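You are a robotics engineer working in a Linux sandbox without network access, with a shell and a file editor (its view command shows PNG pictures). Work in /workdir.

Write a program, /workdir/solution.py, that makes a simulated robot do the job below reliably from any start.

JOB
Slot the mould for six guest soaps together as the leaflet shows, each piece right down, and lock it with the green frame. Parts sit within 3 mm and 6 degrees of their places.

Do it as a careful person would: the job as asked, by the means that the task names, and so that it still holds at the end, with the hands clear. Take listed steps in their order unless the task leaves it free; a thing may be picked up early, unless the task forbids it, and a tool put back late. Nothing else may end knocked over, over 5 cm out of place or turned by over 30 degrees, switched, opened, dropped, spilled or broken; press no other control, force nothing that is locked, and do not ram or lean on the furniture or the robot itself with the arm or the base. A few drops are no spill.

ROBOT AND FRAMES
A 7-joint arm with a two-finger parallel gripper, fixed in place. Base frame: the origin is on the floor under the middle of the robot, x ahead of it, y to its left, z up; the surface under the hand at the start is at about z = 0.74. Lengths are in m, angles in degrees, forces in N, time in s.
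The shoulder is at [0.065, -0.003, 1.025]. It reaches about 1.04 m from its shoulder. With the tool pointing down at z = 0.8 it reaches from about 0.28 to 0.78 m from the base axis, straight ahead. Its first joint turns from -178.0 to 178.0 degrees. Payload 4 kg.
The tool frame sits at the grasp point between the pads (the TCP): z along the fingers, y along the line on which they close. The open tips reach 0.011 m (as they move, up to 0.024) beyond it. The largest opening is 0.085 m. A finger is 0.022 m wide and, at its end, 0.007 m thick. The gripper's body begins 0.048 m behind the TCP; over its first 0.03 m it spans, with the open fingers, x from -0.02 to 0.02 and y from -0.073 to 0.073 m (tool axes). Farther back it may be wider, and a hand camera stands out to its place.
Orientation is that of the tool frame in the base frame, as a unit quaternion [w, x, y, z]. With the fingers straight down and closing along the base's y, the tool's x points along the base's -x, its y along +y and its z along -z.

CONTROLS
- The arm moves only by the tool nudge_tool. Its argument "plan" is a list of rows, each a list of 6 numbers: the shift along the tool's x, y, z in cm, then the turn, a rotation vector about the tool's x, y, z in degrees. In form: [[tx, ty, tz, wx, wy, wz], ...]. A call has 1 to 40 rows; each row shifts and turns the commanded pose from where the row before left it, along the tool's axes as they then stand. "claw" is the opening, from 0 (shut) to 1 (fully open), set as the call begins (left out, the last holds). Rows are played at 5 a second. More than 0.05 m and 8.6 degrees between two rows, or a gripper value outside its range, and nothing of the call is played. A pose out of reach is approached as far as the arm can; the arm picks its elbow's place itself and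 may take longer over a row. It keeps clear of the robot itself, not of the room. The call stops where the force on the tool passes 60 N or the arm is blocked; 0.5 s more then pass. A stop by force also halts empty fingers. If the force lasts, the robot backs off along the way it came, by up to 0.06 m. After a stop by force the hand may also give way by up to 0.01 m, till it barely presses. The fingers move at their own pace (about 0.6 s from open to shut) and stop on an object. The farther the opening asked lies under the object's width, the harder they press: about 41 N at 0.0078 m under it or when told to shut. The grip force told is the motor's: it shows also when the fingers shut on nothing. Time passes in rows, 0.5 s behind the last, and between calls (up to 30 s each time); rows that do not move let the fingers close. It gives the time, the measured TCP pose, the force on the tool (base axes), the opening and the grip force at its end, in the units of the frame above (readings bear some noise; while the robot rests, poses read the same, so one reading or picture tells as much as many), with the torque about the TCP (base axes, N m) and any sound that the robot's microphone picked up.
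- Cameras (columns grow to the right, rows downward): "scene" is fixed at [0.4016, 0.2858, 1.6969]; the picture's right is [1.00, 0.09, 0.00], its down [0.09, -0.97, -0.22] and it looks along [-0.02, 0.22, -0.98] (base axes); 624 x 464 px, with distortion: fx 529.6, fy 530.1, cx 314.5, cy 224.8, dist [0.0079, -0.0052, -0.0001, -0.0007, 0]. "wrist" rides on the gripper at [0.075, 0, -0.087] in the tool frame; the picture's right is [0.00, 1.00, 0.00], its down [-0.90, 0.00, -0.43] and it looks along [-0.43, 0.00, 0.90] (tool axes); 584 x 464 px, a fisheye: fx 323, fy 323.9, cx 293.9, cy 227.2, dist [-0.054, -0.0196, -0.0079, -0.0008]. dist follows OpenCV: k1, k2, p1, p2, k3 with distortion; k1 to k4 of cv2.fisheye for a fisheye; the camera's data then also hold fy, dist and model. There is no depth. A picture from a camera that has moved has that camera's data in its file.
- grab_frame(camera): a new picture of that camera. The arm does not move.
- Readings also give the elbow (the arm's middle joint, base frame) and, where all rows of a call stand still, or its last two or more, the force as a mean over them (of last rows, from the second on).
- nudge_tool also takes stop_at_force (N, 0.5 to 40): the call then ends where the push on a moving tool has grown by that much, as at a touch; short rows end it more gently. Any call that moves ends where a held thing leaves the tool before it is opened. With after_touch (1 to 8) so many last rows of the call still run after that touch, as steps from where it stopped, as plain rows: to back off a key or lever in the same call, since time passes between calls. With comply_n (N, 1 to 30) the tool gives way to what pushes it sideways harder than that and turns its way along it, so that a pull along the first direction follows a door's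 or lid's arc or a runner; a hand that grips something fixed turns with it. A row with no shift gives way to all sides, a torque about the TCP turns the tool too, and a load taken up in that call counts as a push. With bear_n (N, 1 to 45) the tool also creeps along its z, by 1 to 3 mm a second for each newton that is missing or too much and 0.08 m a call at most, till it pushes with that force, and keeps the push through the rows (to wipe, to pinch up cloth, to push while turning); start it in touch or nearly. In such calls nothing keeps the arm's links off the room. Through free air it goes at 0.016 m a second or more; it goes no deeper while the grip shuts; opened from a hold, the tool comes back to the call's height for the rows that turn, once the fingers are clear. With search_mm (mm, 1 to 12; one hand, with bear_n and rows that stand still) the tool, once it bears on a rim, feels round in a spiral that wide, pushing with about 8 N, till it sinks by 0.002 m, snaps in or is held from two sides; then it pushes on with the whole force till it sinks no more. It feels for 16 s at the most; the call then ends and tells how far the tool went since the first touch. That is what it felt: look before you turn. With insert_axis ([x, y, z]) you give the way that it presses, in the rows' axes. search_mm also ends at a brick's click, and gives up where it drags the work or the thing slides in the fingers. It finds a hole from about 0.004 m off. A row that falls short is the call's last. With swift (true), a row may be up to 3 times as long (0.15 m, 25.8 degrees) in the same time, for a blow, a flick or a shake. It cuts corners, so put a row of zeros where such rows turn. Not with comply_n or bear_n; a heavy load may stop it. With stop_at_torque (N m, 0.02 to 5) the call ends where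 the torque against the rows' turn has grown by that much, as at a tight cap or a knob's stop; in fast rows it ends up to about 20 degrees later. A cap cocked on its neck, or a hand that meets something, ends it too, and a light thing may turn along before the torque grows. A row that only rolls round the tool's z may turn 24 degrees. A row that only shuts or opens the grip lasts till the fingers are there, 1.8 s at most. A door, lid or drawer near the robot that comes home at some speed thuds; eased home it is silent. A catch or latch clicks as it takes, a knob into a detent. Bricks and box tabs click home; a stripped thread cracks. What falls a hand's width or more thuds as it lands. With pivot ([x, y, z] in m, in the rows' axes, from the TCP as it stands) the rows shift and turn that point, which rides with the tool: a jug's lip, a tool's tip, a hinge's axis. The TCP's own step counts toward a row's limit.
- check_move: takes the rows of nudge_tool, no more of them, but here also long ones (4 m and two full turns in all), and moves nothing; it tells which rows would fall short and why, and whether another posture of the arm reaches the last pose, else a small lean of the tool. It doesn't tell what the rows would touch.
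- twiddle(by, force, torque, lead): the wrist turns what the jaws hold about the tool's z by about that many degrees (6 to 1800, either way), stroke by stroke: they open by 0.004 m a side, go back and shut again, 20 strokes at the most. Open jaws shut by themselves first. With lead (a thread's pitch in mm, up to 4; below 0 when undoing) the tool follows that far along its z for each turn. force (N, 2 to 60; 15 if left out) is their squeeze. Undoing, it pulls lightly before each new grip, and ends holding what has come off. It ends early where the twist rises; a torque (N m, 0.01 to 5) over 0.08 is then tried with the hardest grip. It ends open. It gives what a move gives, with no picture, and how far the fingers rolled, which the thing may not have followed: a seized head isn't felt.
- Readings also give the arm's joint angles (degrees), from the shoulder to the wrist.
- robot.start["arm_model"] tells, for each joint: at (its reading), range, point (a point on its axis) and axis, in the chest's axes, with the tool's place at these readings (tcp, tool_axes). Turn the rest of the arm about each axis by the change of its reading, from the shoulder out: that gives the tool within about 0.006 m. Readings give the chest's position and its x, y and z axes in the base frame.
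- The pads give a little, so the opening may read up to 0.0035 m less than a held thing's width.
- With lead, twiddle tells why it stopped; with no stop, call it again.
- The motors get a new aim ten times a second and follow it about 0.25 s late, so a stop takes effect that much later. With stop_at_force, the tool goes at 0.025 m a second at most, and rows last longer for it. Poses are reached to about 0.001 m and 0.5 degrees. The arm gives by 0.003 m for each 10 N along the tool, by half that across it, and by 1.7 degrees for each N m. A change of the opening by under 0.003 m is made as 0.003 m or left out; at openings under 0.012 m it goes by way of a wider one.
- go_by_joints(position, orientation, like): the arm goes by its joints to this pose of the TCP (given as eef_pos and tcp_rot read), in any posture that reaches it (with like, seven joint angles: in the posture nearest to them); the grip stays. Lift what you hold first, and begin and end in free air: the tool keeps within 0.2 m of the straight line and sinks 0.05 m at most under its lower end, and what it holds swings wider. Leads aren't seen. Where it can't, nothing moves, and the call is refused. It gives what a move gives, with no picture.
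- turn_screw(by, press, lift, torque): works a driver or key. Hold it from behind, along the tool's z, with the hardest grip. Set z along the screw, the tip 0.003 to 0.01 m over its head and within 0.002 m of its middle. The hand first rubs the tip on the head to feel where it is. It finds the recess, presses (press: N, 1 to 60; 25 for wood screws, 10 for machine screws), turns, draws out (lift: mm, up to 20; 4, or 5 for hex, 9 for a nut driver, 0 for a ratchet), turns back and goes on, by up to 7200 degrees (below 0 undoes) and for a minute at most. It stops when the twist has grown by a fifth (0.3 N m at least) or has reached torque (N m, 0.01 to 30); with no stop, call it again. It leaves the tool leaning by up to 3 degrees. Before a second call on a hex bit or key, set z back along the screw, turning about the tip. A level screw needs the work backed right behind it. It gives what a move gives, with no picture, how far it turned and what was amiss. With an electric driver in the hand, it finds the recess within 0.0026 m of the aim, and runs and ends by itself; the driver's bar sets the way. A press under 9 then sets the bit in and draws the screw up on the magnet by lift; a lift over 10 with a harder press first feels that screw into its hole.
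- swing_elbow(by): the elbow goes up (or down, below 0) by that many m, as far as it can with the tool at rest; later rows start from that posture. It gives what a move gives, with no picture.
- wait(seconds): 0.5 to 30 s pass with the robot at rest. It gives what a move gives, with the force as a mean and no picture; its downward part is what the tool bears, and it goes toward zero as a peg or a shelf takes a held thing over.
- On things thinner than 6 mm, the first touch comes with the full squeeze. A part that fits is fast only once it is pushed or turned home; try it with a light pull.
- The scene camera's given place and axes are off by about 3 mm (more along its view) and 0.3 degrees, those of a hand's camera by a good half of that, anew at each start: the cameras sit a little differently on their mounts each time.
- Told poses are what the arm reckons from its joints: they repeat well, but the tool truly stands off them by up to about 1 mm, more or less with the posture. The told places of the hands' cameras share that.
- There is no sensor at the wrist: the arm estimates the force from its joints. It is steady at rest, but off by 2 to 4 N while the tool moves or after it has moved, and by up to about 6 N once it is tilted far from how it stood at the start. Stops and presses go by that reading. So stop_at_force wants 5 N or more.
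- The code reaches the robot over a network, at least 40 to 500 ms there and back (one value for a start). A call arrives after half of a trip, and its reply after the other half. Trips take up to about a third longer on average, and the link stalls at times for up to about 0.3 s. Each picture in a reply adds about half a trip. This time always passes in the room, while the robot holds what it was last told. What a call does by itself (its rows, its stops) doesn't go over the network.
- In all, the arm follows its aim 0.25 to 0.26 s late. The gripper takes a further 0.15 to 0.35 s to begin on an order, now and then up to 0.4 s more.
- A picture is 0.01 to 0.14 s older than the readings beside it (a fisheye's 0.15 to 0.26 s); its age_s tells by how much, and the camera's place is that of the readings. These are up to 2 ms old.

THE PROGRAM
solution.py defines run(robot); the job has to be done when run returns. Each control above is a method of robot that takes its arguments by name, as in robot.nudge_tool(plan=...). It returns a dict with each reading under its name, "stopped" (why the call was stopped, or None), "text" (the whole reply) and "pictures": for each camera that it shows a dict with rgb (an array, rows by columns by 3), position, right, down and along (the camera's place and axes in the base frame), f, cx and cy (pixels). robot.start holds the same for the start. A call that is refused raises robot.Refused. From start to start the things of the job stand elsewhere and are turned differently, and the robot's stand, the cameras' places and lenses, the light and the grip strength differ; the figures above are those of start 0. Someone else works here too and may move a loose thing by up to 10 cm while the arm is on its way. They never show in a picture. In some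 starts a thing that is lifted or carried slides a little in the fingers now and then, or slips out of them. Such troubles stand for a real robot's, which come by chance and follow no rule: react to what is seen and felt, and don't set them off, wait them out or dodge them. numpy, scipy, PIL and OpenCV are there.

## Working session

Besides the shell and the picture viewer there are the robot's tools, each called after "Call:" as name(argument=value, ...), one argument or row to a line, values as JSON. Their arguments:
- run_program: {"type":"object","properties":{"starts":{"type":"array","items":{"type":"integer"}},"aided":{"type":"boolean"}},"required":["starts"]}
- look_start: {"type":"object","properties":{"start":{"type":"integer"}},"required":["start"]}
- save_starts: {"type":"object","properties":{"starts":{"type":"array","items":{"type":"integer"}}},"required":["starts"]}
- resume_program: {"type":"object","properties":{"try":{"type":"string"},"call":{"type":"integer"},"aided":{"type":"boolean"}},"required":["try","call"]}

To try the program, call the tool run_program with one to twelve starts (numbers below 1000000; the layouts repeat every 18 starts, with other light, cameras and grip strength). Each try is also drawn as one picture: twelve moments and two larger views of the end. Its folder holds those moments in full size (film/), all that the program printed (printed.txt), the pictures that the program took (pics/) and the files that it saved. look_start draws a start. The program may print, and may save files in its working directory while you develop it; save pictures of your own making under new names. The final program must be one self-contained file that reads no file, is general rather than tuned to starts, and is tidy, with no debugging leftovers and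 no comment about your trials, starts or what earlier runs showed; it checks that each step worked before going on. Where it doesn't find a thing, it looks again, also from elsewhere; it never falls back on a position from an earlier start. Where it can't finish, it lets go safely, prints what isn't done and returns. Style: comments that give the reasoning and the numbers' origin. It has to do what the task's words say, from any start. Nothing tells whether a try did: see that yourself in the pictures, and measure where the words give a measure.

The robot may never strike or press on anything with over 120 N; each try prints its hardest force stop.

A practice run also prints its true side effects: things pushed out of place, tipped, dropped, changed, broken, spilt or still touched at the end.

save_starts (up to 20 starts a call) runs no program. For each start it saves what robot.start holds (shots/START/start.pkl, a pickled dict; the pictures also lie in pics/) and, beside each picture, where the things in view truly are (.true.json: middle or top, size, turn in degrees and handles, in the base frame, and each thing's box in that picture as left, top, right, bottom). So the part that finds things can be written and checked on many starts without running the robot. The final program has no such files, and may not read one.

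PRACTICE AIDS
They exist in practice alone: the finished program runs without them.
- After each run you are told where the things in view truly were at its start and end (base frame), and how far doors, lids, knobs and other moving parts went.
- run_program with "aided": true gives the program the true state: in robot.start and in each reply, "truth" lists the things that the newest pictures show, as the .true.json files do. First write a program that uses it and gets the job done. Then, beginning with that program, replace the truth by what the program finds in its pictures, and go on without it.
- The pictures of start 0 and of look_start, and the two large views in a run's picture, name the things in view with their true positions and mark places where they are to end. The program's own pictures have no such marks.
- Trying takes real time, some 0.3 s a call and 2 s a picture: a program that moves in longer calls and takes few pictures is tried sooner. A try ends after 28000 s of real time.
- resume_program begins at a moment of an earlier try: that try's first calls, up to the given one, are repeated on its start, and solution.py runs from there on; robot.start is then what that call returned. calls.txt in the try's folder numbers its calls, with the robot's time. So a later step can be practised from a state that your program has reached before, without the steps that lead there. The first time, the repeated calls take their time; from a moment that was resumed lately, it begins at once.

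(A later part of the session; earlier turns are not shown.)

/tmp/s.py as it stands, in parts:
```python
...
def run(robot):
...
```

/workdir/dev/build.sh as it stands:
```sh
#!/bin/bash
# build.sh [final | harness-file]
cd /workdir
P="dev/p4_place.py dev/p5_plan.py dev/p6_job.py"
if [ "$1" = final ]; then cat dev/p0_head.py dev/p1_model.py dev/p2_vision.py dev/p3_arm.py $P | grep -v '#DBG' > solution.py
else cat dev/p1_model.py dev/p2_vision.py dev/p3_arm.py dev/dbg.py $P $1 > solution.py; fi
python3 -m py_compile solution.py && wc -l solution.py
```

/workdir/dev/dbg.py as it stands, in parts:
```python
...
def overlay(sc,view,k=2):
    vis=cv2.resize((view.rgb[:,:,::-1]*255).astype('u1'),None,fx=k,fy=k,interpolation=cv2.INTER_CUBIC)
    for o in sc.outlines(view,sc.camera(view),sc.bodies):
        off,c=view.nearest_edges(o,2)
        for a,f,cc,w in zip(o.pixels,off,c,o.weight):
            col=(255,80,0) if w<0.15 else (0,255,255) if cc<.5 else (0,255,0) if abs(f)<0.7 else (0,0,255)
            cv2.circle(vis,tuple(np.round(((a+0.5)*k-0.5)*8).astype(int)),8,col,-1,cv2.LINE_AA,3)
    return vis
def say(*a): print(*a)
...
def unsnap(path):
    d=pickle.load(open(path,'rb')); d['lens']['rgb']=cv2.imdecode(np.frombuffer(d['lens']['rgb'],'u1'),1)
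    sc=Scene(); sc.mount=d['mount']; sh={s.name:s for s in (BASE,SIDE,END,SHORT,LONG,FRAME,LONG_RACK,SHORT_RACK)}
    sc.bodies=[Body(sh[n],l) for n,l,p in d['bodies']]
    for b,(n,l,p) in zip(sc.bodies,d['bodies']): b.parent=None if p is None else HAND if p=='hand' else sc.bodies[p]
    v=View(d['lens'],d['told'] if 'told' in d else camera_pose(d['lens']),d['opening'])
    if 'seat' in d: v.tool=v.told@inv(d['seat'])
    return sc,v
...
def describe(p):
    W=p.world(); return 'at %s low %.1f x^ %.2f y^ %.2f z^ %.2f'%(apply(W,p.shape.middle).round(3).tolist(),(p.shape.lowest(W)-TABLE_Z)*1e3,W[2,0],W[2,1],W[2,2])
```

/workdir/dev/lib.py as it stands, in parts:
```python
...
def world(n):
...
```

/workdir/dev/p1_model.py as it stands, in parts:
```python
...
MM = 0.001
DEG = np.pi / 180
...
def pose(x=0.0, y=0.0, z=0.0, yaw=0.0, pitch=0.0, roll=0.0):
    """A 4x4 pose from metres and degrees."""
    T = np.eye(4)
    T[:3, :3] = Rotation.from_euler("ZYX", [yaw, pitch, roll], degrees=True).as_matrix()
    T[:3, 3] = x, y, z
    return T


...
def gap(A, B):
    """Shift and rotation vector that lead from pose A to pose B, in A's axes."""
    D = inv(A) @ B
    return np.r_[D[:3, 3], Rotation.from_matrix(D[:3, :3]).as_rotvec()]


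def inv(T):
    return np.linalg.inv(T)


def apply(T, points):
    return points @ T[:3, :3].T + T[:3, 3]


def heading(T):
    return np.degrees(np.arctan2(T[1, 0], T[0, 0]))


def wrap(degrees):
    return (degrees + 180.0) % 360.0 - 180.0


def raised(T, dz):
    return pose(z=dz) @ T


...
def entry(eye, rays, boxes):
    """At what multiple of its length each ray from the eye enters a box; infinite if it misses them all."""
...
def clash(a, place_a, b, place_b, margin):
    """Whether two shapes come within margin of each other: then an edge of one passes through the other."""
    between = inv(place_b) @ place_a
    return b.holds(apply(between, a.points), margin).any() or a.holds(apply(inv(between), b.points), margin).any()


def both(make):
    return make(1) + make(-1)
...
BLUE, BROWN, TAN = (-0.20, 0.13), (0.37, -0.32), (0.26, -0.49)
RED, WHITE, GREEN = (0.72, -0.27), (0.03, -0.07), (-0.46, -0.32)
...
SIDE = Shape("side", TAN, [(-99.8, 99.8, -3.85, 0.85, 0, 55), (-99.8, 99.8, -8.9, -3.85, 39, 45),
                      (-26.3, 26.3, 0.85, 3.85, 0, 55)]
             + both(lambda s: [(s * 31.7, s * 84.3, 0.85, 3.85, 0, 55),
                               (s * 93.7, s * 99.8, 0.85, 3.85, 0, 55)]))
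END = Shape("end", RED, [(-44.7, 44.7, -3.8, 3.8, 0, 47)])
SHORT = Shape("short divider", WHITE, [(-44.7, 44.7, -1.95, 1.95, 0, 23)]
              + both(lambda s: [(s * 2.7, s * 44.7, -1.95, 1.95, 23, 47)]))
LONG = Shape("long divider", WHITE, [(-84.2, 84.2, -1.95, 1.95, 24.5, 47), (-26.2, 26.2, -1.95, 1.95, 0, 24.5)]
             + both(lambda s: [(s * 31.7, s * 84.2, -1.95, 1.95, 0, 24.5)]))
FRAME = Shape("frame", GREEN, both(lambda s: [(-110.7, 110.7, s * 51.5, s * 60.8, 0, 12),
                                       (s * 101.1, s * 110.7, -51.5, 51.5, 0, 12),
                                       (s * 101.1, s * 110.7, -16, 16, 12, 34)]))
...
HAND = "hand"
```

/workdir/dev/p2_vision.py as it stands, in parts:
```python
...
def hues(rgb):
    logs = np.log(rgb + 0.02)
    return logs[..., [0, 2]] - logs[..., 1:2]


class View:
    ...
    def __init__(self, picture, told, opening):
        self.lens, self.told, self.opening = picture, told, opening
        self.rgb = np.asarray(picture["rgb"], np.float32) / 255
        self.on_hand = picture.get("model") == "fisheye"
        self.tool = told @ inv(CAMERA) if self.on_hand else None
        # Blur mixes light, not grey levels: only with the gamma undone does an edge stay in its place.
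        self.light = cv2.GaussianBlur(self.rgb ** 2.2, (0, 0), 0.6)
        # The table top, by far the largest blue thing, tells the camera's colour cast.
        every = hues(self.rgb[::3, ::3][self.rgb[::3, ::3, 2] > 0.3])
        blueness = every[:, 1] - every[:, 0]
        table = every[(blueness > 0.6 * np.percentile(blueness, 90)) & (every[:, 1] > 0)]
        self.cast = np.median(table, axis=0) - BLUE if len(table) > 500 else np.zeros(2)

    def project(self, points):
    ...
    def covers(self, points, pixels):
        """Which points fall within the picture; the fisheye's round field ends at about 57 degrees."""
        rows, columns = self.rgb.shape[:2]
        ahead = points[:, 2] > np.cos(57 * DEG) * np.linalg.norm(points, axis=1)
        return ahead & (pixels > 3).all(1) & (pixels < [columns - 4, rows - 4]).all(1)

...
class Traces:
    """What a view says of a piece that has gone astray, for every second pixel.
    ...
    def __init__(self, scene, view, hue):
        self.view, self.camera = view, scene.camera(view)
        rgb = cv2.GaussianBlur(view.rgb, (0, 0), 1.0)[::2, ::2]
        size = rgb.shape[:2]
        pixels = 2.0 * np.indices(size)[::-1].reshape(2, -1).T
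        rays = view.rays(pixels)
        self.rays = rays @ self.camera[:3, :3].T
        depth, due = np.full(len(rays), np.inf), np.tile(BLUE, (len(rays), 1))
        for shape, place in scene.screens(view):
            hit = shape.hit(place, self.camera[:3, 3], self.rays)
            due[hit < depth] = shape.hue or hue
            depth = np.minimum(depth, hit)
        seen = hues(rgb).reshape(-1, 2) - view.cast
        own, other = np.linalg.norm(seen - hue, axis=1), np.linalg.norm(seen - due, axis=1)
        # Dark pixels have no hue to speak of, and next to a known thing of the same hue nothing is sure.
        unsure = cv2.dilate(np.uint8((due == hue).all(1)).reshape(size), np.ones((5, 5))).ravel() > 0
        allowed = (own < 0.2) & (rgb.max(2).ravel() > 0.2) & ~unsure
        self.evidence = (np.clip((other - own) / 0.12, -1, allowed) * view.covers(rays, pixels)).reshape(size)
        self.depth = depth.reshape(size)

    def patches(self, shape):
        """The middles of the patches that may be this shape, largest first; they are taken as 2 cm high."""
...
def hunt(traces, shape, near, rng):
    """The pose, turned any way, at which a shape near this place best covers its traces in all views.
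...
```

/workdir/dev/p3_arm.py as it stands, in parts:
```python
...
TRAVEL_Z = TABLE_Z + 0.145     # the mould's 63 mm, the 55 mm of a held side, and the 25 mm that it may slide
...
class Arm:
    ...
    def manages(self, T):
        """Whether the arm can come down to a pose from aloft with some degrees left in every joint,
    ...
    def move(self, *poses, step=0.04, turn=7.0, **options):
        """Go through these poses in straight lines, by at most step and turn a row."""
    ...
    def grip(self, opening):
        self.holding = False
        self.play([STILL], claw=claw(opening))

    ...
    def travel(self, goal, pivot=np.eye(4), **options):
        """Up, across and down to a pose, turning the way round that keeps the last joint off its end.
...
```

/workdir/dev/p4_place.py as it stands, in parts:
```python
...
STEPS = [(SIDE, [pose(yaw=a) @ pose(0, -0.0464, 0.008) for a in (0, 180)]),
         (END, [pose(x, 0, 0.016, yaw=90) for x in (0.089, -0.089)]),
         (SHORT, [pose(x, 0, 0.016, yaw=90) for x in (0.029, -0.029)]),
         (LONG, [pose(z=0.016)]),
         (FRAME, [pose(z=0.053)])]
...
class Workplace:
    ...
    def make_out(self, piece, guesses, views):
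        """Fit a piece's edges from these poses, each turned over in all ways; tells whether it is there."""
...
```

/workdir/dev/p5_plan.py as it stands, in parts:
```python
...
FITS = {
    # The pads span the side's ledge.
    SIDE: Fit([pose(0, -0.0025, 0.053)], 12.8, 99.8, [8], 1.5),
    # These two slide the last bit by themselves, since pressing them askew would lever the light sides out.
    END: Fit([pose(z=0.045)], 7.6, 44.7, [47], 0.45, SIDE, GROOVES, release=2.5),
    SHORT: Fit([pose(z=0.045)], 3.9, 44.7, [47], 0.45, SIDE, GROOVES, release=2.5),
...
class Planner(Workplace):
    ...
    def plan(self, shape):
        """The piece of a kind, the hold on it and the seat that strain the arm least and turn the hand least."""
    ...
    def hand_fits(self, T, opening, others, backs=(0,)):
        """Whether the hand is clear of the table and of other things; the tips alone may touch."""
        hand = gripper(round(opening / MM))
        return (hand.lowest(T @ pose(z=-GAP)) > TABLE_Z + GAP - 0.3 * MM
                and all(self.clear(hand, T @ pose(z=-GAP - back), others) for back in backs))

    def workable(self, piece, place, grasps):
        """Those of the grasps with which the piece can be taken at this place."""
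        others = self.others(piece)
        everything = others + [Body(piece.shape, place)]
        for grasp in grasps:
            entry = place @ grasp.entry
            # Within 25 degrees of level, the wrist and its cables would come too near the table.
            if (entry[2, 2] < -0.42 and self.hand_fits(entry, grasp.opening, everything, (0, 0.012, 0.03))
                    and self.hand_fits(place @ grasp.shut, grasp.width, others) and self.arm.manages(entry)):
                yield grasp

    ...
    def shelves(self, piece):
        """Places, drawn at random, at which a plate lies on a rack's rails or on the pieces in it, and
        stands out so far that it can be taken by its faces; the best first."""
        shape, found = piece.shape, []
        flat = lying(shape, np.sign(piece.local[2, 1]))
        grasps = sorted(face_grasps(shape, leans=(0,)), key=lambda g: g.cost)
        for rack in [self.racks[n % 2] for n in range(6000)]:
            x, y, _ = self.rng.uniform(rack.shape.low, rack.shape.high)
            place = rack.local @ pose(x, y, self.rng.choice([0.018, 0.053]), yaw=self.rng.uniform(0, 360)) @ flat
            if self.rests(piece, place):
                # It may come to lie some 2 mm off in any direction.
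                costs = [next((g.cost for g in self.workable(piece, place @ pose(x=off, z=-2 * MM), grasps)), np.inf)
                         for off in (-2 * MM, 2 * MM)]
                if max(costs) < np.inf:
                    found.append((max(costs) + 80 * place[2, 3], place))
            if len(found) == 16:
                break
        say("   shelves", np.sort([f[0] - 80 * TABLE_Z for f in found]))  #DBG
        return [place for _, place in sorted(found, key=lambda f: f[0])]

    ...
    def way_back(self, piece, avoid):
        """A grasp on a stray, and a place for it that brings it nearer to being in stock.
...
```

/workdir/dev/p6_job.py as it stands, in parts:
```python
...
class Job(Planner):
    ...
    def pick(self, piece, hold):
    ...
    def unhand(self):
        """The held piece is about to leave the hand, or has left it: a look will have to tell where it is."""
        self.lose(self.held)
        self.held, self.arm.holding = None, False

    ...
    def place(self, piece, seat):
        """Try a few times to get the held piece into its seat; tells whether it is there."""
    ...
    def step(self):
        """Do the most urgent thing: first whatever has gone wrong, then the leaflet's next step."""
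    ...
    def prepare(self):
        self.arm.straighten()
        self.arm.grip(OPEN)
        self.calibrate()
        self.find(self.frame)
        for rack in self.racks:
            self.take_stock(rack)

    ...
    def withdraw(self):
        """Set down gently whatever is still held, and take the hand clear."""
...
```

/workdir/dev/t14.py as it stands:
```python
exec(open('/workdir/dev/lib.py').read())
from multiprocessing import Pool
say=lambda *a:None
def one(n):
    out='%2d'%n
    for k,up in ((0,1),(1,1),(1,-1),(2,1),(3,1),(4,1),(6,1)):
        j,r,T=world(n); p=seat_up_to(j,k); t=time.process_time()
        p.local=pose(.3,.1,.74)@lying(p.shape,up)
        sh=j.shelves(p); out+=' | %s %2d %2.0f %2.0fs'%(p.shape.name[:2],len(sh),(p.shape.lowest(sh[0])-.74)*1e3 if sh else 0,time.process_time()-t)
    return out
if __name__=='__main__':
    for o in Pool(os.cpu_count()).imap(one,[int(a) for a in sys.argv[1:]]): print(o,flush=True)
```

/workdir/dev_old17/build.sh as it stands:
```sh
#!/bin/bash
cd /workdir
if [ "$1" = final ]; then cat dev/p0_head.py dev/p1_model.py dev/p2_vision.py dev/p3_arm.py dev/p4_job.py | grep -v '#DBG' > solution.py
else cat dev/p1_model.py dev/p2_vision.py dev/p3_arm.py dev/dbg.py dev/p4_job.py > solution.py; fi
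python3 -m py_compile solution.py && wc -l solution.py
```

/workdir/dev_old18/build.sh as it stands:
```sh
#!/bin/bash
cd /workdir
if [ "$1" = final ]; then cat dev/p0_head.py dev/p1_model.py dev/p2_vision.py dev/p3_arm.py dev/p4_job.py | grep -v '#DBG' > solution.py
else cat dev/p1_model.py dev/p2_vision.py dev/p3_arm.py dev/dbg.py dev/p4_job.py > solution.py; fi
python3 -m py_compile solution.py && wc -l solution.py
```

```bash
cd /workdir; python3 - <<'EOF'
p='/workdir/dev/p1_model.py'; s=open(p).read()
s=s.replace('''    T = np.eye(4)
    T[:3, :3] = Rotation.from_euler("ZYX", [yaw, pitch, roll], degrees=True).as_matrix()
    T[:3, 3] = x, y, z
    return T
''','''    angles = np.array([yaw, pitch, roll]) * DEG
    (ca, cb, cc), (sa, sb, sc) = np.cos(angles), np.sin(angles)
    return np.array([[ca * cb, ca * sb * sc - sa * cc, ca * sb * cc + sa * sc, x],
                     [sa * cb, sa * sb * sc + ca * cc, sa * sb * cc - ca * sc, y],
                     [-sb, cb * sc, cb * cc, z],
                     [0, 0, 0, 1]])
''')
s=s.replace('''    between = inv(place_b) @ place_a
    return''','''    between = inv(place_b) @ place_a
    corners = apply(between, a.corners)
    if not ((corners.max(1) > b.low - margin) & (corners.min(1) < b.high + margin)).all(1).any():
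        return False
    return''')
open(p,'w').write(s)
p='/workdir/dev/p5_plan.py'; s=open(p).read()
s=s.replace('''            if (entry[2, 2] < -0.42 and self.hand_fits(entry, grasp.opening, everything, (0, 0.012, 0.03))
                    and self.hand_fits(place @ grasp.shut, grasp.width, others) and self.arm.manages(entry)):''','''            if (entry[2, 2] < -0.42 and self.hand_fits(entry, grasp.opening, []) and self.arm.manages(entry)
                    and self.hand_fits(entry, grasp.opening, everything, (0, 0.012, 0.03))
                    and self.hand_fits(place @ grasp.shut, grasp.width, others)):''')
s=s.replace('''                costs = [next((g.cost for g in self.workable(piece, place @ pose(x=off, z=-2 * MM), grasps)), np.inf)
                         for off in (-2 * MM, 2 * MM)]
                if max(costs) < np.inf:
                    found.append((max(costs) + 80 * place[2, 3], place))
''','''                left, right = (place @ pose(x=off, z=-2 * MM) for off in (-2 * MM, 2 * MM))
                grasp = next(self.workable(piece, right, self.workable(piece, left, grasps)), None)
                if grasp is not None:
                    found.append((grasp.cost + 80 * place[2, 3], place))
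''').replace("len(found) == 16","len(found) == 12")
open(p,'w').write(s)
EOF
export OMP_NUM_THREADS=1 OPENBLAS_NUM_THREADS=1; timeout 570 python3 dev/t14.py 0 2 3 4 6 8 9 12 13 15
```

```text
 0 | si 12 18  2s | si 12 18  2s | si 12 53  2s | en 12 53  6s | en  8 18 14s | sh 12 18  9s | lo 12 18  2s
 2 | si 12 53  3s | si 12 18  3s | si 12 53  2s | en 12 53  7s | en  9 18 16s | sh 12 18  9s | lo 12 18  2s
 3 | si 12 53  1s | si 12 18  1s | si 12 53  1s | en 12 53  7s | en 11 18 17s | sh 12 18  7s | lo 12 18  2s
 4 | si 12 53  2s | si 12 18  2s | si 12 53  2s | en 12 53  8s | en 12 18 18s | sh 12 18  8s | lo 12 18  2s
 6 | si 12 53  2s | si 12 18  1s | si 12 53  2s | en 12 53  6s | en 10 18 14s | sh 12 18  9s | lo 12 18  3s
 8 | si 12 53  1s | si 12 18  1s | si 12 53  1s | en 12 53  6s | en  8 18 15s | sh 12 18 11s | lo 12 18  2s
 9 | si 12 53  2s | si 12 18  2s | si 12 53  2s | en 12 53  8s | en 10 18 15s | sh 12 18  9s | lo 12 18  3s
12 | si 12 53  1s | si 12 18  2s | si 12 53  1s | en 12 53  6s | en 12 18 12s | sh 12 18  8s | lo 12 18  2s
13 | si 12 53  2s | si 12 18  2s | si 12 53  2s | en 12 53  7s | en  9 18 15s | sh 12 18 10s | lo 12 18  2s
15 | si 12 53  2s | si 12 18  1s | si 12 53  2s | en 12 53  6s | en 10 18 14s | sh 12 18  8s | lo 12 18  2s
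```

```bash
cd /workdir; cat >> dev/lib.py <<'EOF'
def snapfile(run,n): return (glob.glob(f'/workdir/runs/{run}/snap{n:03d}.pkl')+glob.glob(f'/workdir/runs/{run}/*/snap{n:03d}.pkl'))[0]
def job_from(run,n):
    sc,v=unsnap(snapfile(run,n)); j,_,_=world(int(run.split('start')[1])%18)
    j.scene=sc; b=sc.bodies; j.base=b[0]; j.racks=b[1:3]; old=j.pieces; j.pieces=b[3:]; j.frame=next((p for p in b if p.shape is FRAME),None)
    j.homes={p:next(o.local for o in old if o.shape is p.shape) for p in j.pieces}
    for p in j.pieces:
        if p.parent is j.base:
            cands=[s@pose(yaw=a) for k,ss in STEPS if k is p.shape for s in ss for a in (0,180)]
            j.seats[p]=min(cands,key=lambda s:np.linalg.norm(gap(s,p.local)*[1,1,1,.1,.1,.1]))
        if p.parent is HAND: j.held=p
    return j,v
def sheet(ims,cols,name='a'):
    while len(ims)%cols: ims.append(ims[0]*0)
    cv2.imwrite(f'/workdir/pics/{name}.png',np.vstack([np.hstack(ims[i:i+cols]) for i in range(0,len(ims),cols)]))
def evid(t):
    e=t.evidence; return cv2.resize(np.uint8(np.dstack([np.clip(-e,0,1)*120,np.clip(e,0,1)*255,np.clip(e,0,1)*255])),None,fx=2,fy=2,interpolation=0)
EOF
cat > dev/t16.py <<'EOF'
exec(open('/workdir/dev/lib.py').read())
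snap=lambda *a:None
j,v1=job_from('018_start8',73); _,v2=job_from('018_start8',74)
p=j.held; p.local,p.parent=p.world(v1.tool),None; j.scene.bodies.remove(p)
views=[v1,v2,v2]
t=time.process_time(); tr=[Traces(j.scene,v,p.shape.hue) for v in views[:2]]; print('traces',time.process_time()-t)
pa=tr[1].patches(p.shape); print(np.array(pa), apply(p.local,p.shape.middle))
t=time.process_time(); g=[hunt(tr,p.shape,pa[0],j.rng) for _ in range(2)]; print('hunt',time.process_time()-t)
for x in g: p.local=x; print(describe(p))
t=time.process_time(); print(j.make_out(p,g,views)); print(time.process_time()-t)
sheet([overlay(j.scene,v,1) for v in views[:2]]+[evid(t) for t in tr],2)
t=time.process_time(); g,pl=j.way_back(p,[]); print(g,pl,time.process_time()-t)
EOF
python3 dev/t16.py
```

```text
traces 0.553900936
[[ 0.78 -0.45  0.76]
 [ 0.5   0.51  0.76]
 [ 0.1  -0.03  0.76]
 [ 0.46  0.46  0.76]
 [-0.04  0.52  0.76]
 [-0.1   0.57  0.76]
 [ 0.42  0.37  0.76]
 [ 0.41  0.41  0.76]
 [ 0.53  0.48  0.76]
 [ 0.5   0.44  0.76]] [0.48 0.45 0.85]
hunt 5.842822123
at [0.749, -0.355, 0.808] low 0.0 x^ -0.79 y^ 0.61 z^ 0.02
at [0.74, -0.352, 0.787] low 0.0 x^ 0.54 y^ -0.84 z^ -0.00
   make out long divider [0.22 0.14 0.22 0.14 0.15 0.29 0.15 0.29] at [0.765, -0.375, 0.736] low -26.1 x^ -0.09 y^ 0.84 z^ -0.53 
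False
1.419891562
   grasps []
   grasps []
   grasps []
None None 0.8037303310000006
```

View /workdir/pics/a.png

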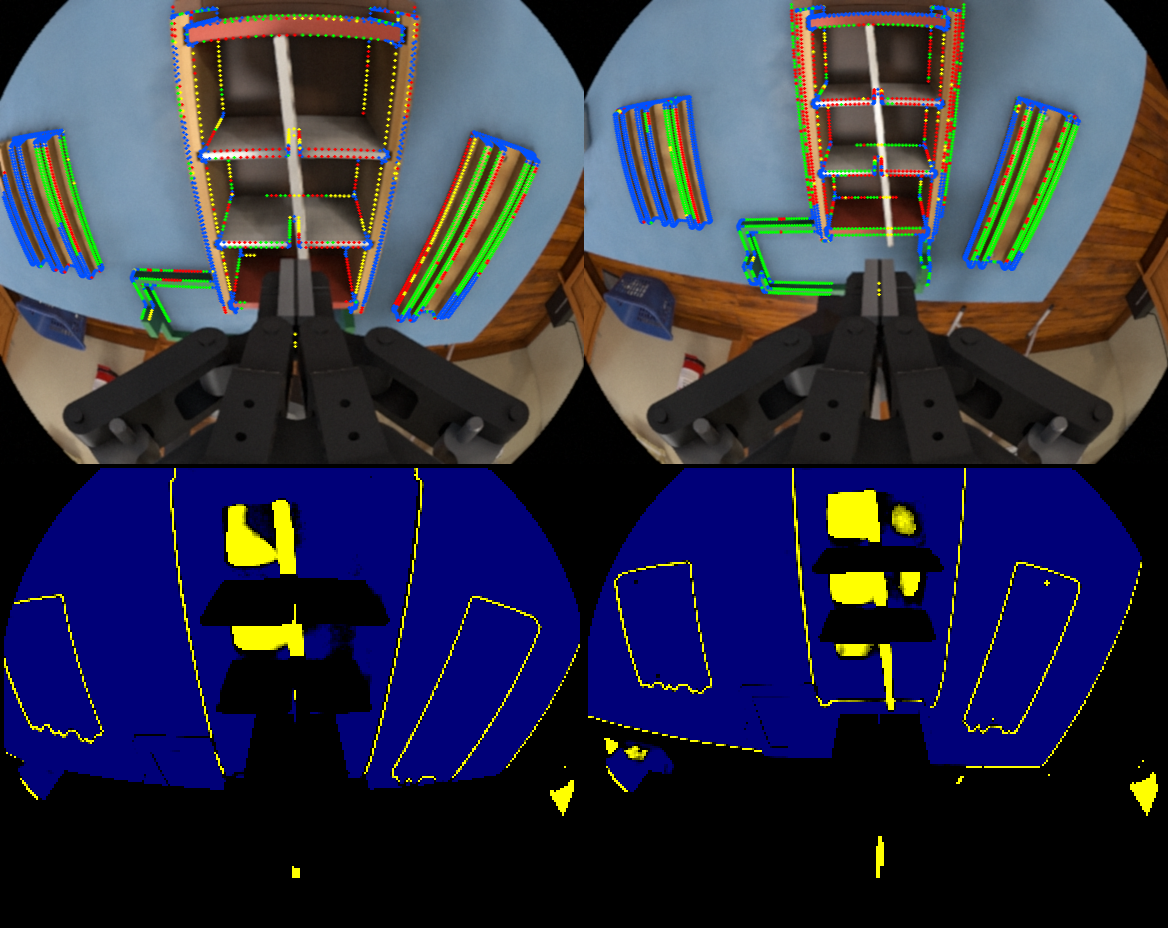

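```bash
cd /workdir; cat > dev/t17.py <<'EOF'
exec(open('/workdir/dev/lib.py').read())
j,v1=job_from('018_start8',73); _,v2=job_from('018_start8',74)
def at(v,x,y):
    c=v.rgb[y-1:y+2,x-1:x+2].mean((0,1)); return (c*255).round(), hues(c)-v.cast
for name,v,x,y in (('floor hl',v1,245,80),('floor hl',v1,250,110),('floor',v1,330,80),('floor2',v1,265,172),('long top',v1,285,70),('short face',v1,250,140),('short face',v1,340,135),('short face',v1,260,225),('short top',v1,240,156),('floor v2',v2,265,50),('floor v2',v2,265,120),('table',v2,120,50)):
    print(name,*at(v,x,y))
EOF
python3 dev/t17.py
```

```text
floor hl [92. 80. 74.] [ 0.13 -0.09]
floor hl [33. 25. 19.] [ 0.24 -0.24]
floor [37. 26. 19.] [ 0.3  -0.28]
floor2 [91. 80. 74.] [ 0.13 -0.09]
long top [207. 199. 186.] [ 0.04 -0.08]
short face [98. 87. 78.] [ 0.11 -0.11]
short face [109.  99.  90.] [ 0.09 -0.11]
short face [89. 81. 72.] [ 0.08 -0.12]
short top [246. 241. 234.] [ 0.02 -0.04]
floor v2 [103.  90.  84.] [ 0.13 -0.08]
floor v2 [109.  97.  92.] [ 0.11 -0.07]
table [115. 143. 168.] [-0.21  0.14]
```

```bash
cd /workdir; python3 - <<'EOF'
p='/workdir/dev/p2_vision.py'; s=open(p).read()
s=s.replace('''        table = every[(blueness > 0.6 * np.percentile(blueness, 90)) & (every[:, 1] > 0)]
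        self.cast = np.median(table, axis=0) - BLUE if len(table) > 500 else np.zeros(2)
''','''        table = (blueness > 0.6 * np.percentile(blueness, 90)) & (every[:, 1] > 0)
        self.cast = np.median(every[table], axis=0) - BLUE if table.sum() > 500 else np.zeros(2)
        self.exposure = np.median(colours[table, 1]) if table.sum() > 500 else 0.55
''')
s=s.replace('''        every = hues(self.rgb[::3, ::3][self.rgb[::3, ::3, 2] > 0.3])
''','''        colours = self.rgb[::3, ::3][self.rgb[::3, ::3, 2] > 0.3]
        every = hues(colours)
''')
s=s.replace("tells the camera's colour cast.","tells the camera's colour cast and exposure.")
s=s.replace('''        allowed = (own < 0.2) & (rgb.max(2).ravel() > 0.2) & ~unsure
        self.evidence = (np.clip((other - own) / 0.12, -1, allowed) * view.covers(rays, pixels)).reshape(size)
''','''        brightness = rgb.max(2).ravel() / view.exposure
        most = 1.0 * (own < 0.2) * (brightness > 0.35) * ~unsure
        # The gloss on the dark base looks just like a white piece in the shade.
        most[(due == BROWN).all(1) & (brightness < 1) & (hue == WHITE)] *= 0.1
        self.evidence = (np.clip((other - own) / 0.12, -1, most) * view.covers(rays, pixels)).reshape(size)
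''')
open(p,'w').write(s)
EOF
sed -i 's/g=\[hunt(tr,p.shape,pa\[0\],j.rng)/g=[hunt(tr,p.shape,[q for q in pa if j.in_range(q) and q[1]>.3][0],j.rng)/' dev/t16.py; python3 dev/t16.py | tail -12
cat > dev/h_common.py <<'EOF'


def fling(job, piece, seat, share, rng):
    """test only: let the piece go on its way to the seat"""
    arm = job.arm
    goal = job.base.local @ seat @ inv(job.in_hand)
    here = arm.aim
    way = goal[:2, 3] - here[:2, 3]
    turn = wrap(heading(goal) - heading(here)) * min(share, 1)
    T = pose(*(here[:2, 3] + way * min(share, 1) - here[:2, 3])) @ pose(*here[:2, 3]) @ pose(yaw=turn) @ pose(*-here[:2, 3]) @ here
    z = TRAVEL_Z if share <= 1 else goal[2, 3] + FITS[piece.shape].rims[0] + 0.03
    u = np.r_[way / np.linalg.norm(way), 0] * (share <= 1)
    arm.travel(pose(*-u * 0.045) @ raised(T, z - T[2, 3]))
    arm.holding = False
    arm.move(pose(*u * 0.09) @ arm.aim, step=0.03, claw=0.35)
    arm.grip(0)
    say("#### FLUNG", piece.shape.name, "share %.2f" % share, arm.reading["clock"])
EOF
cat > dev/h1.py <<'EOF'

def run(robot):
    job = Job(robot)
    rng = np.random.default_rng(int(abs(robot.start["eef_pos"][0] * 1e4 + robot.start["pictures"]["scene"]["f"] * 10)))
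    job.prepare()
    kinds = [SIDE, END, SHORT, LONG]
    rng.shuffle(kinds)
    for shape in kinds:
        try:
            piece, hold, seat = job.plan(shape)
            if job.pick(piece, hold):
                fling(job, piece, seat, rng.uniform(0.15, 0.8), rng)
                job.unhand()
            for _ in range(9):
                if not (job.missing or job.strays): break
                try: job.step()
                except Dropped:
                    say("DROPPED"); job.unhand()
            say("#### RESULT", shape.name, "ok" if not (job.missing or job.strays) else "NOT", job.arm.reading["clock"])
        except Unfinished as e:
            say("#### RESULT", shape.name, "unfinished", e)
        job.missing, job.strays = [], []
        if job.held is not None: job.withdraw(); job.held = None
EOF
cat dev/h_common.py dev/h1.py > /tmp/h.py; dev/build.sh /tmp/h.py
```

```text
       [ 0.  , -1.  , -0.  ,  0.  ],
       [-0.34,  0.  , -0.94,  0.05],
       [ 0.  ,  0.  ,  0.  ,  1.  ]]), shut=array([[ 0.94,  0.  , -0.34, -0.  ],
       [ 0.  , -1.  , -0.  ,  0.  ],
       [-0.34,  0.  , -0.94,  0.05],
       [ 0.  ,  0.  ,  0.  ,  1.  ]]), squared=array([[ 0.94,  0.  , -0.34, -0.  ],
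       [ 0.  , -1.  , -0.  ,  0.  ],
       [-0.34,  0.  , -0.94,  0.05],
       [ 0.  ,  0.  ,  0.  ,  1.  ]]), opening=0.026, width=np.float64(0.0039)) [[-0.71  0.71  0.    0.28]
 [-0.71 -0.71  0.    0.55]
 [ 0.    0.    1.    0.75]
 [ 0.    0.    0.    1.  ]] 1.0237606910000014
1881 solution.py
```

```bash
cd /workdir; python3 dev/t16.py | grep -A3 -E "hunt|make out" | cut -c1-220
```

```text
hunt 6.978948319
at [-0.049, 0.619, 0.824] low 6.9 x^ -0.78 y^ 0.47 z^ 0.41
at [-0.026, 0.61, 0.832] low 8.2 x^ -0.86 y^ 0.20 z^ -0.48
   make out long divider [0.29 0.26 0.29 0.26 0.11 0.17 0.11 0.17] at [-0.044, 0.595, 0.825] low -1.8 x^ 0.92 y^ -0.14 z^ 0.37 
False
1.470183253
   grasps [2.  2.  3.4 3.4 3.5 3.4 3.5 3.4 4.  4.  4.  4.  4.8 4.9 4.9 4.8 4.8 5.4 4.9 5.4]
```

Call:
run_program(
  starts=[2,6],
  aided=true,
)

```text
start 2: the program ran to its end; ended at 546 s after 262 calls; force stops 0; side effects: none; picture: runs/020_start2/film.png
truly, at the start (base frame, m): mould base middle [0.395, 0.421, 0.748], turned -57.0 degrees; mould side middle [0.147, 0.546, 0.773], turned -135.0 degrees; mould side middle [0.178, 0.514, 0.773], turned -135.0 degrees; mould end middle [0.414, 0.192, 0.769], turned -45.0 degrees; mould end middle [0.501, 0.279, 0.769], turned -45.0 degrees; short divider middle [0.447, 0.16, 0.769], turned -45.0 degrees; short divider middle [0.533, 0.246, 0.769], turned -45.0 degrees; long divider middle [0.211, 0.482, 0.77], turned 45.0 degrees; clamping frame middle [0.265, 0.27, 0.757], turned -38.0 degrees
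truly, at the end (base frame, m): mould base middle [0.395, 0.421, 0.748], turned -57.0 degrees; mould side middle [0.147, 0.546, 0.773], turned -135.0 degrees; mould side middle [0.178, 0.515, 0.773], turned -135.0 degrees; mould end middle [0.414, 0.192, 0.769], turned -45.0 degrees; mould end middle [0.455, 0.296, 0.747], turned 135.0 degrees; short divider middle [0.447, 0.159, 0.77], turned -45.0 degrees; short divider middle [0.447, 0.368, 0.758], turned -108.0 degrees; long divider middle [0.209, 0.481, 0.77], turned 45.0 degrees; clamping frame middle [0.265, 0.27, 0.757], turned -38.0 degrees; scrap tray middle [0.092, 0.7, 0.751], turned -45.0 degrees; new wick middle [-0.057, 0.636, 0.756], turned -45.0 degrees; leaflet middle [0.637, 0.516, 0.873], turned -49.0 degrees
4.1 14.  14.1 14.  14.  14.  15.5 15.5]
RESCUE long divider opening 30 cost 7.2 tilt 60 to [0.211, 0.481, 0.746] up 1.00 clock 465.0
   swung [ 61.  44.   0.  80.  48.  96. -45.] [62.1, 43.5, 1.2, 80.6, 47.3, 95.4, -44.4] 476.4 None
   before grasp 0.79 [-1.56  1.3   0.43  0.42 -0.77 -0.07]
      [snap 55]    at grasp [-0.04  0.68  0.02 -0.26  0.06  0.03] [1.2, -0.9, -1.3]
      [snap 56]    width 0.0040 [0.2, -1.5, -1.4]
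   lifted True width 0.0040
      [snap 57]    swung [ 71.  34.   0.  68.   0.  78. -26.] [70.2, 33.7, -0.2, 68.4, 0.1, 77.7, -25.4] 498.3 None
   held 0.79 0.75 [-0.15  0.16 -1.92  0.    0.33  0.21] w 0.0040 T:[ 1.2 -0.2 -7.6] tilt 1 
      [snap 58]    stopped: stopped in row 7: the force on the tool changed by as much as was aske [0.2, 0.0, 0.0] [] [69.7, 47.4, -1.0, 83.2, 0.6, 50.5, -25.7]
   set down 0 0 [ 0.2  -0.3  -6.8  -0.28 -0.78 -0.01] 6.8 [0.2, 0.0, 0.0]
   stopped: stopped in row 6: the force on the tool changed by as much as was aske [0.4, 0.5, -0.4] [] [69.8, 46.9, -0.9, 84.1, 0.8, 49.5, -25.8]
   set down 0.8 0 [-0.37 -0.53 -8.   -0.19 -0.12  0.03] 8.0 [0.4, 0.5, -0.4]
   stopped: stopped in row 6: the force on the tool changed by as much as was aske [-0.4, -1.5, -0.4] [] [69.5, 47.0, -1.2, 84.0, 0.7, 49.5, -25.7]
   set down -0.8 0 [-0.16  0.15 -7.4   0.26 -0.3  -0.01] 7.4 [-0.4, -1.5, -0.4]
   stopped: stopped in row 7: the force on the tool changed by as much as was aske [0.6, -0.2, 0.2] [] [69.3, 47.1, -1.5, 83.8, 0.8, 49.7, -25.2]
   set down 0 0.6 [ 0.07  0.   -6.7   0.16 -0.35  0.12] 6.7 [0.6, -0.2, 0.2]
   stopped: stopped in row 6: the force on the tool changed by as much as was aske [1.0, 0.4, 0.8] [] [69.7, 46.8, -1.0, 84.4, 0.8, 49.1, -26.3]
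   set down 0 -0.6 [-0.72 -0.52 -7.49 -0.02  0.08  0.01] 7.5 [1.0, 0.4, 0.8]
   stopped: stopped in row 7: the force on the tool changed by as much as was aske [-1.7, 1.4, 0.4] [] [69.1, 46.9, -1.6, 84.5, 0.7, 49.0, -25.5]
   set down 1.6 0 [-0.57 -0.98 -6.69  0.48 -0.22 -0.01] 6.7 [-1.7, 1.4, 0.4]
   stopped: stopped in row 7: the force on the tool changed by as much as was aske [0.7, -0.7, 0.8] [] [69.5, 47.0, -1.4, 84.1, 1.0, 49.3, -25.9]
   set down -1.6 0 [-0.29  0.81 -6.4   0.07 -0.14 -0.01] 6.4 [0.7, -0.7, 0.8]
LOSE long divider
   make out long divider [0.88 0.76 0.88 0.76] at [0.209, 0.48, 0.768] low 4.9 x^ -0.00 y^ -0.00 z^ 1.00 T:[-0.5 -0.6  1.6] tilt 0
      [snap 59]       [snap 60]       [snap 61] RECOVERED long divider stock
#### RESULT long divider ok 545.3

start 6: the program ran to its end; ended at 308 s after 152 calls; force stops 0; side effects: none; picture: runs/020_start6/film.png
truly, at the start (base frame, m): mould base middle [0.563, 0.363, 0.748], turned -30.0 degrees; mould side middle [0.289, 0.475, 0.773], turned -135.0 degrees; mould side middle [0.32, 0.444, 0.773], turned -135.0 degrees; mould end middle [0.556, 0.122, 0.769], turned -45.0 degrees; mould end middle [0.642, 0.208, 0.769], turned -45.0 degrees; short divider middle [0.588, 0.089, 0.769], turned -45.0 degrees; short divider middle [0.675, 0.176, 0.769], turned -45.0 degrees; long divider middle [0.353, 0.411, 0.77], turned 45.0 degrees; clamping frame middle [0.428, 0.239, 0.757], turned -48.0 degrees
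truly, at the end (base frame, m): mould base middle [0.563, 0.363, 0.748], turned -30.0 degrees; mould side middle [0.289, 0.475, 0.773], turned -135.0 degrees; mould side middle [0.398, 0.406, 0.755], turned -134.0 degrees; mould end middle [0.556, 0.122, 0.769], turned -45.0 degrees; mould end middle [0.736, 0.366, 0.747], turned 41.0 degrees; short divider middle [0.588, 0.089, 0.769], turned -45.0 degrees; short divider middle [0.697, 0.315, 0.742], turned -14.0 degrees; long divider middle [0.352, 0.413, 0.769], turned -135.0 degrees; clamping frame middle [0.43, 0.235, 0.757], turned -47.0 degrees; leaflet middle [0.66, 0.598, 0.873], turned -39.0 degrees; scrap tray middle [0.233, 0.629, 0.751], turned -45.0 degrees; new wick middle [0.085, 0.566, 0.756], turned -45.0 degrees
vider cost 0.3 clock 163.4
   spot short divider match 0.98 [-0.32 -0.2   0.06  0.01 -0.   -0.07] T:[-0.2  0.5 -0.8] tilt 0
      [snap 22]    width 0.0041 19.6 [-0.6, -1.0, 0.5]
#### FLUNG short divider share 0.39 182.4
LOSE short divider
   make out short divider [0.11 0.04 0.11 0.04] at [0.621, 0.283, 0.862] low 95.6 x^ -0.07 y^ -0.03 z^ 1.00 T:[  80.4  -35.4 -116.2] tilt 90
      [snap 23]       [snap 24]       [snap 25]    patches [0.62 0.28] [[0.646, 0.498], [0.696, 0.313], [0.257, 0.593], [0.604, 0.313]]
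   make out short divider [0.99 0.73 0.99 0.73 0.99 0.73 0.99 0.73] at [0.697, 0.315, 0.742] low -1.2 x^ -0.01 y^ 1.00 z^ 0.01 T:[0.3 0.5 0.2] tilt 90
      [snap 26]       [snap 27]       [snap 28] RECOVERED short divider stray
   grasps []
   grasps []
   grasps []
#### RESULT short divider unfinished a short divider lies where the hand cannot take it
== end cost 0.3 clock 199.6
   spot end match 0.82 [-0.46 -0.21  0.02  0.04 -0.01  0.28] T:[ 0.5  0.5 -0.9] tilt 0
      [snap 29]    width 0.0081 22.4 [-0.3, 1.2, 1.0]
   SOUND None ['heard: thud']
#### FLUNG end share 0.64 228.2
LOSE end
   make out end [0.08 0.02 0.08 0.02] at [0.639, 0.324, 0.862] low 96.3 x^ -0.05 y^ -0.02 z^ 1.00 T:[ -81.6   61.2 -118.3] tilt 96
      [snap 30]       [snap 31]       [snap 32]    patches [0.64 0.32] [[0.733, 0.364], [0.707, 0.499]]
   patches [0.73 0.36] [[0.736, 0.364], [0.7, 0.497], [0.766, 0.439]]
   make out end [0.92 0.93 0.92 0.93 0.92 0.93 0.92 0.93] at [0.736, 0.366, 0.747] low -0.4 x^ -0.00 y^ -0.99 z^ 0.13 T:[-0.  -0.4  0.3] tilt 96
      [snap 33]       [snap 34]       [snap 35] RECOVERED end stray
   grasps []
   grasps []
   grasps []
#### RESULT end unfinished a end lies where the hand cannot take it
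== side cost 0.7 clock 266.4
   spot side match 0.97 [ 0.19 -0.12  0.18  0.05 -0.02 -0.03] T:[-0.5  0.6 -0.6] tilt 0
      [snap 36]    width 0.0128 22.4 [-0.5, -0.3, 1.3]
#### FLUNG side share 0.40 292.3
LOSE side
   make out side [0.12 0.08 0.13 0.09] at [0.473, 0.416, 0.858] low 89.7 x^ -0.01 y^ -0.01 z^ 1.00 T:[ -73.9    9.8 -104. ] tilt 110
      [snap 37]       [snap 38]       [snap 39]    patches [0.47 0.42] [[0.439, 0.442]]
   make out side [0.61 0.14 0.16 0.38 0.93 0.29 0.27 0.61] at [0.398, 0.406, 0.755] low -0.6 x^ -0.00 y^ -0.93 z^ -0.36 T:[-0.5  0.2  0.1] tilt 110
      [snap 40]       [snap 41]       [snap 42] RECOVERED side stray
   grasps []
   grasps []
   grasps []
#### RESULT side unfinished a side lies where the hand cannot take it
```

```bash
cd /workdir; cat > dev/s.sh <<'EOF'
#!/bin/bash
# s.sh RUN [pattern] : compact log
sed -e 's/ *\[snap \([0-9]*\)\]/ #\1/g' /workdir/runs/$1/printed.txt | grep -E "${2:-.}" | cut -c1-${W:-190}
EOF
dev/s.sh 020_start2 'FLUNG|RESULT|make out|RECOV|grasps|RESCUE|shelves|width|lifted|at grasp|DROP|refused|set down 0 0 |held'; echo; dev/s.sh 020_start6 'FLUNG|RESULT|make out|RECOV|grasps|RESCUE|shelves|lifted|at grasp|DROP|refused|set down|held' | head -16
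```

```text
 #8    width 0.0080 37.8 [-0.3, -1.0, -2.0]
#### FLUNG end share 0.54 86.9
   make out end [0.07 0.   0.07 0.  ] at [0.44, 0.349, 0.861] low 96.0 x^ -0.03 y^ -0.02 z^ 1.00 T:[  25.4   52.8 -112.4] tilt 96
   make out end [0.92 0.92 0.92 0.92 0.92 0.92 0.92 0.92] at [0.455, 0.295, 0.746] low 0.2 x^ -0.00 y^ 1.00 z^ 0.08 T:[ 0.6  1.  -0.3] tilt 96
 #12 #13 #14 RECOVERED end stray
   grasps []
   grasps []
   grasps []
#### RESULT end unfinished a end lies where the hand cannot take it
 #15    width 0.0040 35.4 [-0.2, -0.2, 0.2]
#### FLUNG short divider share 0.55 128.6
   make out short divider [0.1  0.04 0.1  0.04] at [0.435, 0.366, 0.864] low 99.5 x^ -0.02 y^ -0.07 z^ 1.00 T:[  -8.9   13.7 -105.4] tilt 90
   make out short divider [0.94 0.71 0.94 0.71 0.94 0.7  0.94 0.7 ] at [0.447, 0.368, 0.757] low 13.8 x^ 0.01 y^ 1.00 z^ -0.03 T:[-0.5  1.2 -0.1] tilt 90
 #19 #20 #21 RECOVERED short divider stray
   grasps []
   grasps []
   grasps []
#### RESULT short divider unfinished a short divider lies where the hand cannot take it
 #22    width 0.0128 38.0 [0.3, -0.1, 0.1]
#### FLUNG side share 0.68 172.1
   make out side [0.18 0.05 0.13 0.09] at [0.397, 0.457, 0.859] low 90.4 x^ 0.00 y^ -0.04 z^ 1.00 T:[101.2  63.8 -72.5] tilt 92
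   make out side [0.92 0.16 0.15 0.52 0.78 0.15 0.14 0.27] at [0.278, 0.439, 0.784] low 16.3 x^ 0.21 y^ -0.98 z^ -0.03 T:[ 0.1  0.  -1. ] tilt 92
 #26 #27 #28 RECOVERED side stray
   grasps []
   grasps [-2.8 -2.8 -1.4 -1.4 -1.4 -1.4 -1.4 -1.4  0.   0.   0.   0.   0.   0.2  0.2  0.   0.   0.   1.4  1.4]
   shelves [11.75 11.75 13.13 13.13 13.15 13.15 14.55 14.55 14.55 14.55 14.55 15.95]
RESCUE side opening 69 cost -2.8 tilt 12 to [0.459, 0.172, 0.797] up -0.00 clock 207.6
 #29    at grasp [-0.27 -1.14  0.38 -0.03 -0.02 -0.14] [-0.3, -0.7, 0.3]
 #30    width 0.0552 [0.2, -1.0, 0.2]
   lifted True width 0.0552
   set down 0 0 [ 0.62  0.17 -1.95  0.07  0.03 -0.16] 2.0 [0.2, -1.1, 0.6]
   make out side [0.89 0.29 0.29 0.53] at [0.445, 0.196, 0.8] low 52.9 x^ -0.00 y^ -1.00 z^ -0.00 T:[ 0.4 -0.3 -0.8] tilt 90
 #32 #33 #34 RECOVERED side stray
   grasps [ 7.2  7.2  8.6  8.6 10.  10.  11.2 11.2 11.4 11.2 11.2 11.4 11.4 11.4 12.6 12.7 12.7 12.7 12.6 12.6]
RESCUE side opening 30 cost 7.2 tilt 60 to [0.18, 0.512, 0.746] up 1.00 clock 276.3
 #35    at grasp [-0.83 -0.54  0.15 -0.06  0.02  0.29] [-0.6, -0.5, -3.0]
 #36    width 0.0140 [1.1, -1.4, 5.2]
   lifted True width 0.0132
   held 0.42 0.68 [-0.44  0.08  6.03 -0.04 -4.25  0.04] w 0.0132 T:[-0.4 -0.3  0.1] tilt 4 SLID
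 #38    set down 0 0 [-0.29 -0.22 -0.33  0.3  -0.27 -0.06] 0.3 [0.2, -1.3, 0.2]
   make out side [0.75 0.42 0.46 0.6 ] at [0.178, 0.514, 0.773] low 5.3 x^ 0.00 y^ 0.01 z^ 1.00 T:[-0.5 -0.5  0.1] tilt 0
 #39 #40 #41 RECOVERED side stock
#### RESULT side ok 351.4
 #42    width 0.0040 33.9 [2.5, -3.6, -0.2]
#### FLUNG long divider share 0.38 372.0
   make out long divider [0.12 0.05 0.12 0.05] at [0.322, 0.444, 0.862] low 96.2 x^ 0.03 y^ 0.01 z^ 1.00 T:[ -26.8  -10.3 -104.4] tilt 93
   make out long divider [0.94 0.64 0.94 0.64 0.94 0.64 0.94 0.64] at [0.3, 0.431, 0.757] low 1.0 x^ 0.15 y^ -0.99 z^ -0.05 T:[0.7 0.  0.1] tilt 93
 #46 #47 #48 RECOVERED long divider stray
   grasps []
   grasps [-1.4  0.   0.2  0.   0.   1.4  1.4  1.4  1.4  1.6  1.6  1.6  3.   3.   2.8  3.   2.8  2.8  3.   2.8]
   shelves [11.58 11.59 11.6  14.18 14.19 14.38 14.38 14.39 14.4  14.4  14.4  19.9 ]
RESCUE long divider opening 61 cost -1.4 tilt 9 to [0.453, 0.167, 0.795] up -0.00 clock 386.8
 #49    at grasp [ 0.73 -0.58 -0.17 -0.11 -0.05  0.03] [0.4, -0.7, 0.0]
 #50    width 0.0472 [0.3, -0.6, 2.7]
   lifted True width 0.0472
   set down 0 0 [ 1.37 -0.09 -1.85  0.46 -0.12 -0.02] 1.9 [-0.2, -0.3, -1.2]
   make out long divider [0.95 0.69 0.95 0.69] at [0.442, 0.188, 0.795] low 52.2 x^ 0.01 y^ 1.00 z^ -0.01 T:[-0.4  0.1 -0.1] tilt 90
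 #52 #53 #54 RECOVERED long divider stray
   grasps [ 7.2  7.2  8.6  8.6 10.  10.  11.2 11.2 12.6 12.7 12.6 12.7 14.1 14.  14.1 14.  14.  14.  15.5 15.5]
RESCUE long divider opening 30 cost 7.2 tilt 60 to [0.211, 0.481, 0.746] up 1.00 clock 465.0
 #55    at grasp [-0.04  0.68  0.02 -0.26  0.06  0.03] [1.2, -0.9, -1.3]
 #56    width 0.0040 [0.2, -1.5, -1.4]
   lifted True width 0.0040
   held 0.79 0.75 [-0.15  0.16 -1.92  0.    0.33  0.21] w 0.0040 T:[ 1.2 -0.2 -7.6] tilt 1 
   set down 0 0 [ 0.2  -0.3  -6.8  -0.28 -0.78 -0.01] 6.8 [0.2, 0.0, 0.0]
   make out long divider [0.88 0.76 0.88 0.76] at [0.209, 0.48, 0.768] low 4.9 x^ -0.00 y^ -0.00 z^ 1.00 T:[-0.5 -0.6  1.6] tilt 0
 #59 #60 #61 RECOVERED long divider stock
#### RESULT long divider ok 545.3

#### FLUNG long divider share 0.72 81.0
   make out long divider [0.13 0.04 0.13 0.04] at [0.546, 0.366, 0.862] low 95.4 x^ 0.03 y^ -0.04 z^ 1.00 T:[-65.4   8.4 -80.4] tilt 0
   make out long divider [0.99 0.83 0.99 0.83 0.78 0.72 0.78 0.72] at [0.484, 0.381, 0.78] low 16.5 x^ -0.00 y^ -0.00 z^ 1.00 T:[ 0.6 -0.2 -1.2] tilt 0
 #12 #13 #14 RECOVERED long divider stray
   grasps [0.  0.  1.5 1.4 1.4 1.5 1.4 2.  1.4 2.  1.5 1.5 2.  2.  2.  2.8 2.  2.8 2.9 3. ]
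RESCUE long divider opening 26 cost 0.0 tilt 0 to [0.353, 0.411, 0.746] up 1.00 clock 96.2
 #15    at grasp [ 0.26 -0.02  0.58  0.14  0.09  0.2 ] [-0.4, 0.7, -0.1]
   lifted True width 0.0041
   held 0.97 0.98 [-0.25 -0.03  0.64 -0.    0.03  0.03] w 0.0041 T:[-0.3  0.1  0.3] tilt 0 
 #18    set down 0 0 [ 0.1   0.01 -0.12 -0.32 -0.11  0.27] 0.1 [-0.7, 0.4, 1.3]
   make out long divider [0.94 0.87 0.94 0.87] at [0.353, 0.411, 0.769] low 5.6 x^ 0.00 y^ -0.00 z^ 1.00 T:[0.5 0.1 0.9] tilt 0
 #19 #20 #21 RECOVERED long divider stock
#### RESULT long divider ok 163.4
#### FLUNG short divider share 0.39 182.4
   make out short divider [0.11 0.04 0.11 0.04] at [0.621, 0.283, 0.862] low 95.6 x^ -0.07 y^ -0.03 z^ 1.00 T:[  80.4  -35.4 -116.2] tilt 90
   make out short divider [0.99 0.73 0.99 0.73 0.99 0.73 0.99 0.73] at [0.697, 0.315, 0.742] low -1.2 x^ -0.01 y^ 1.00 z^ 0.01 T:[0.3 0.5 0.2] tilt 90
```

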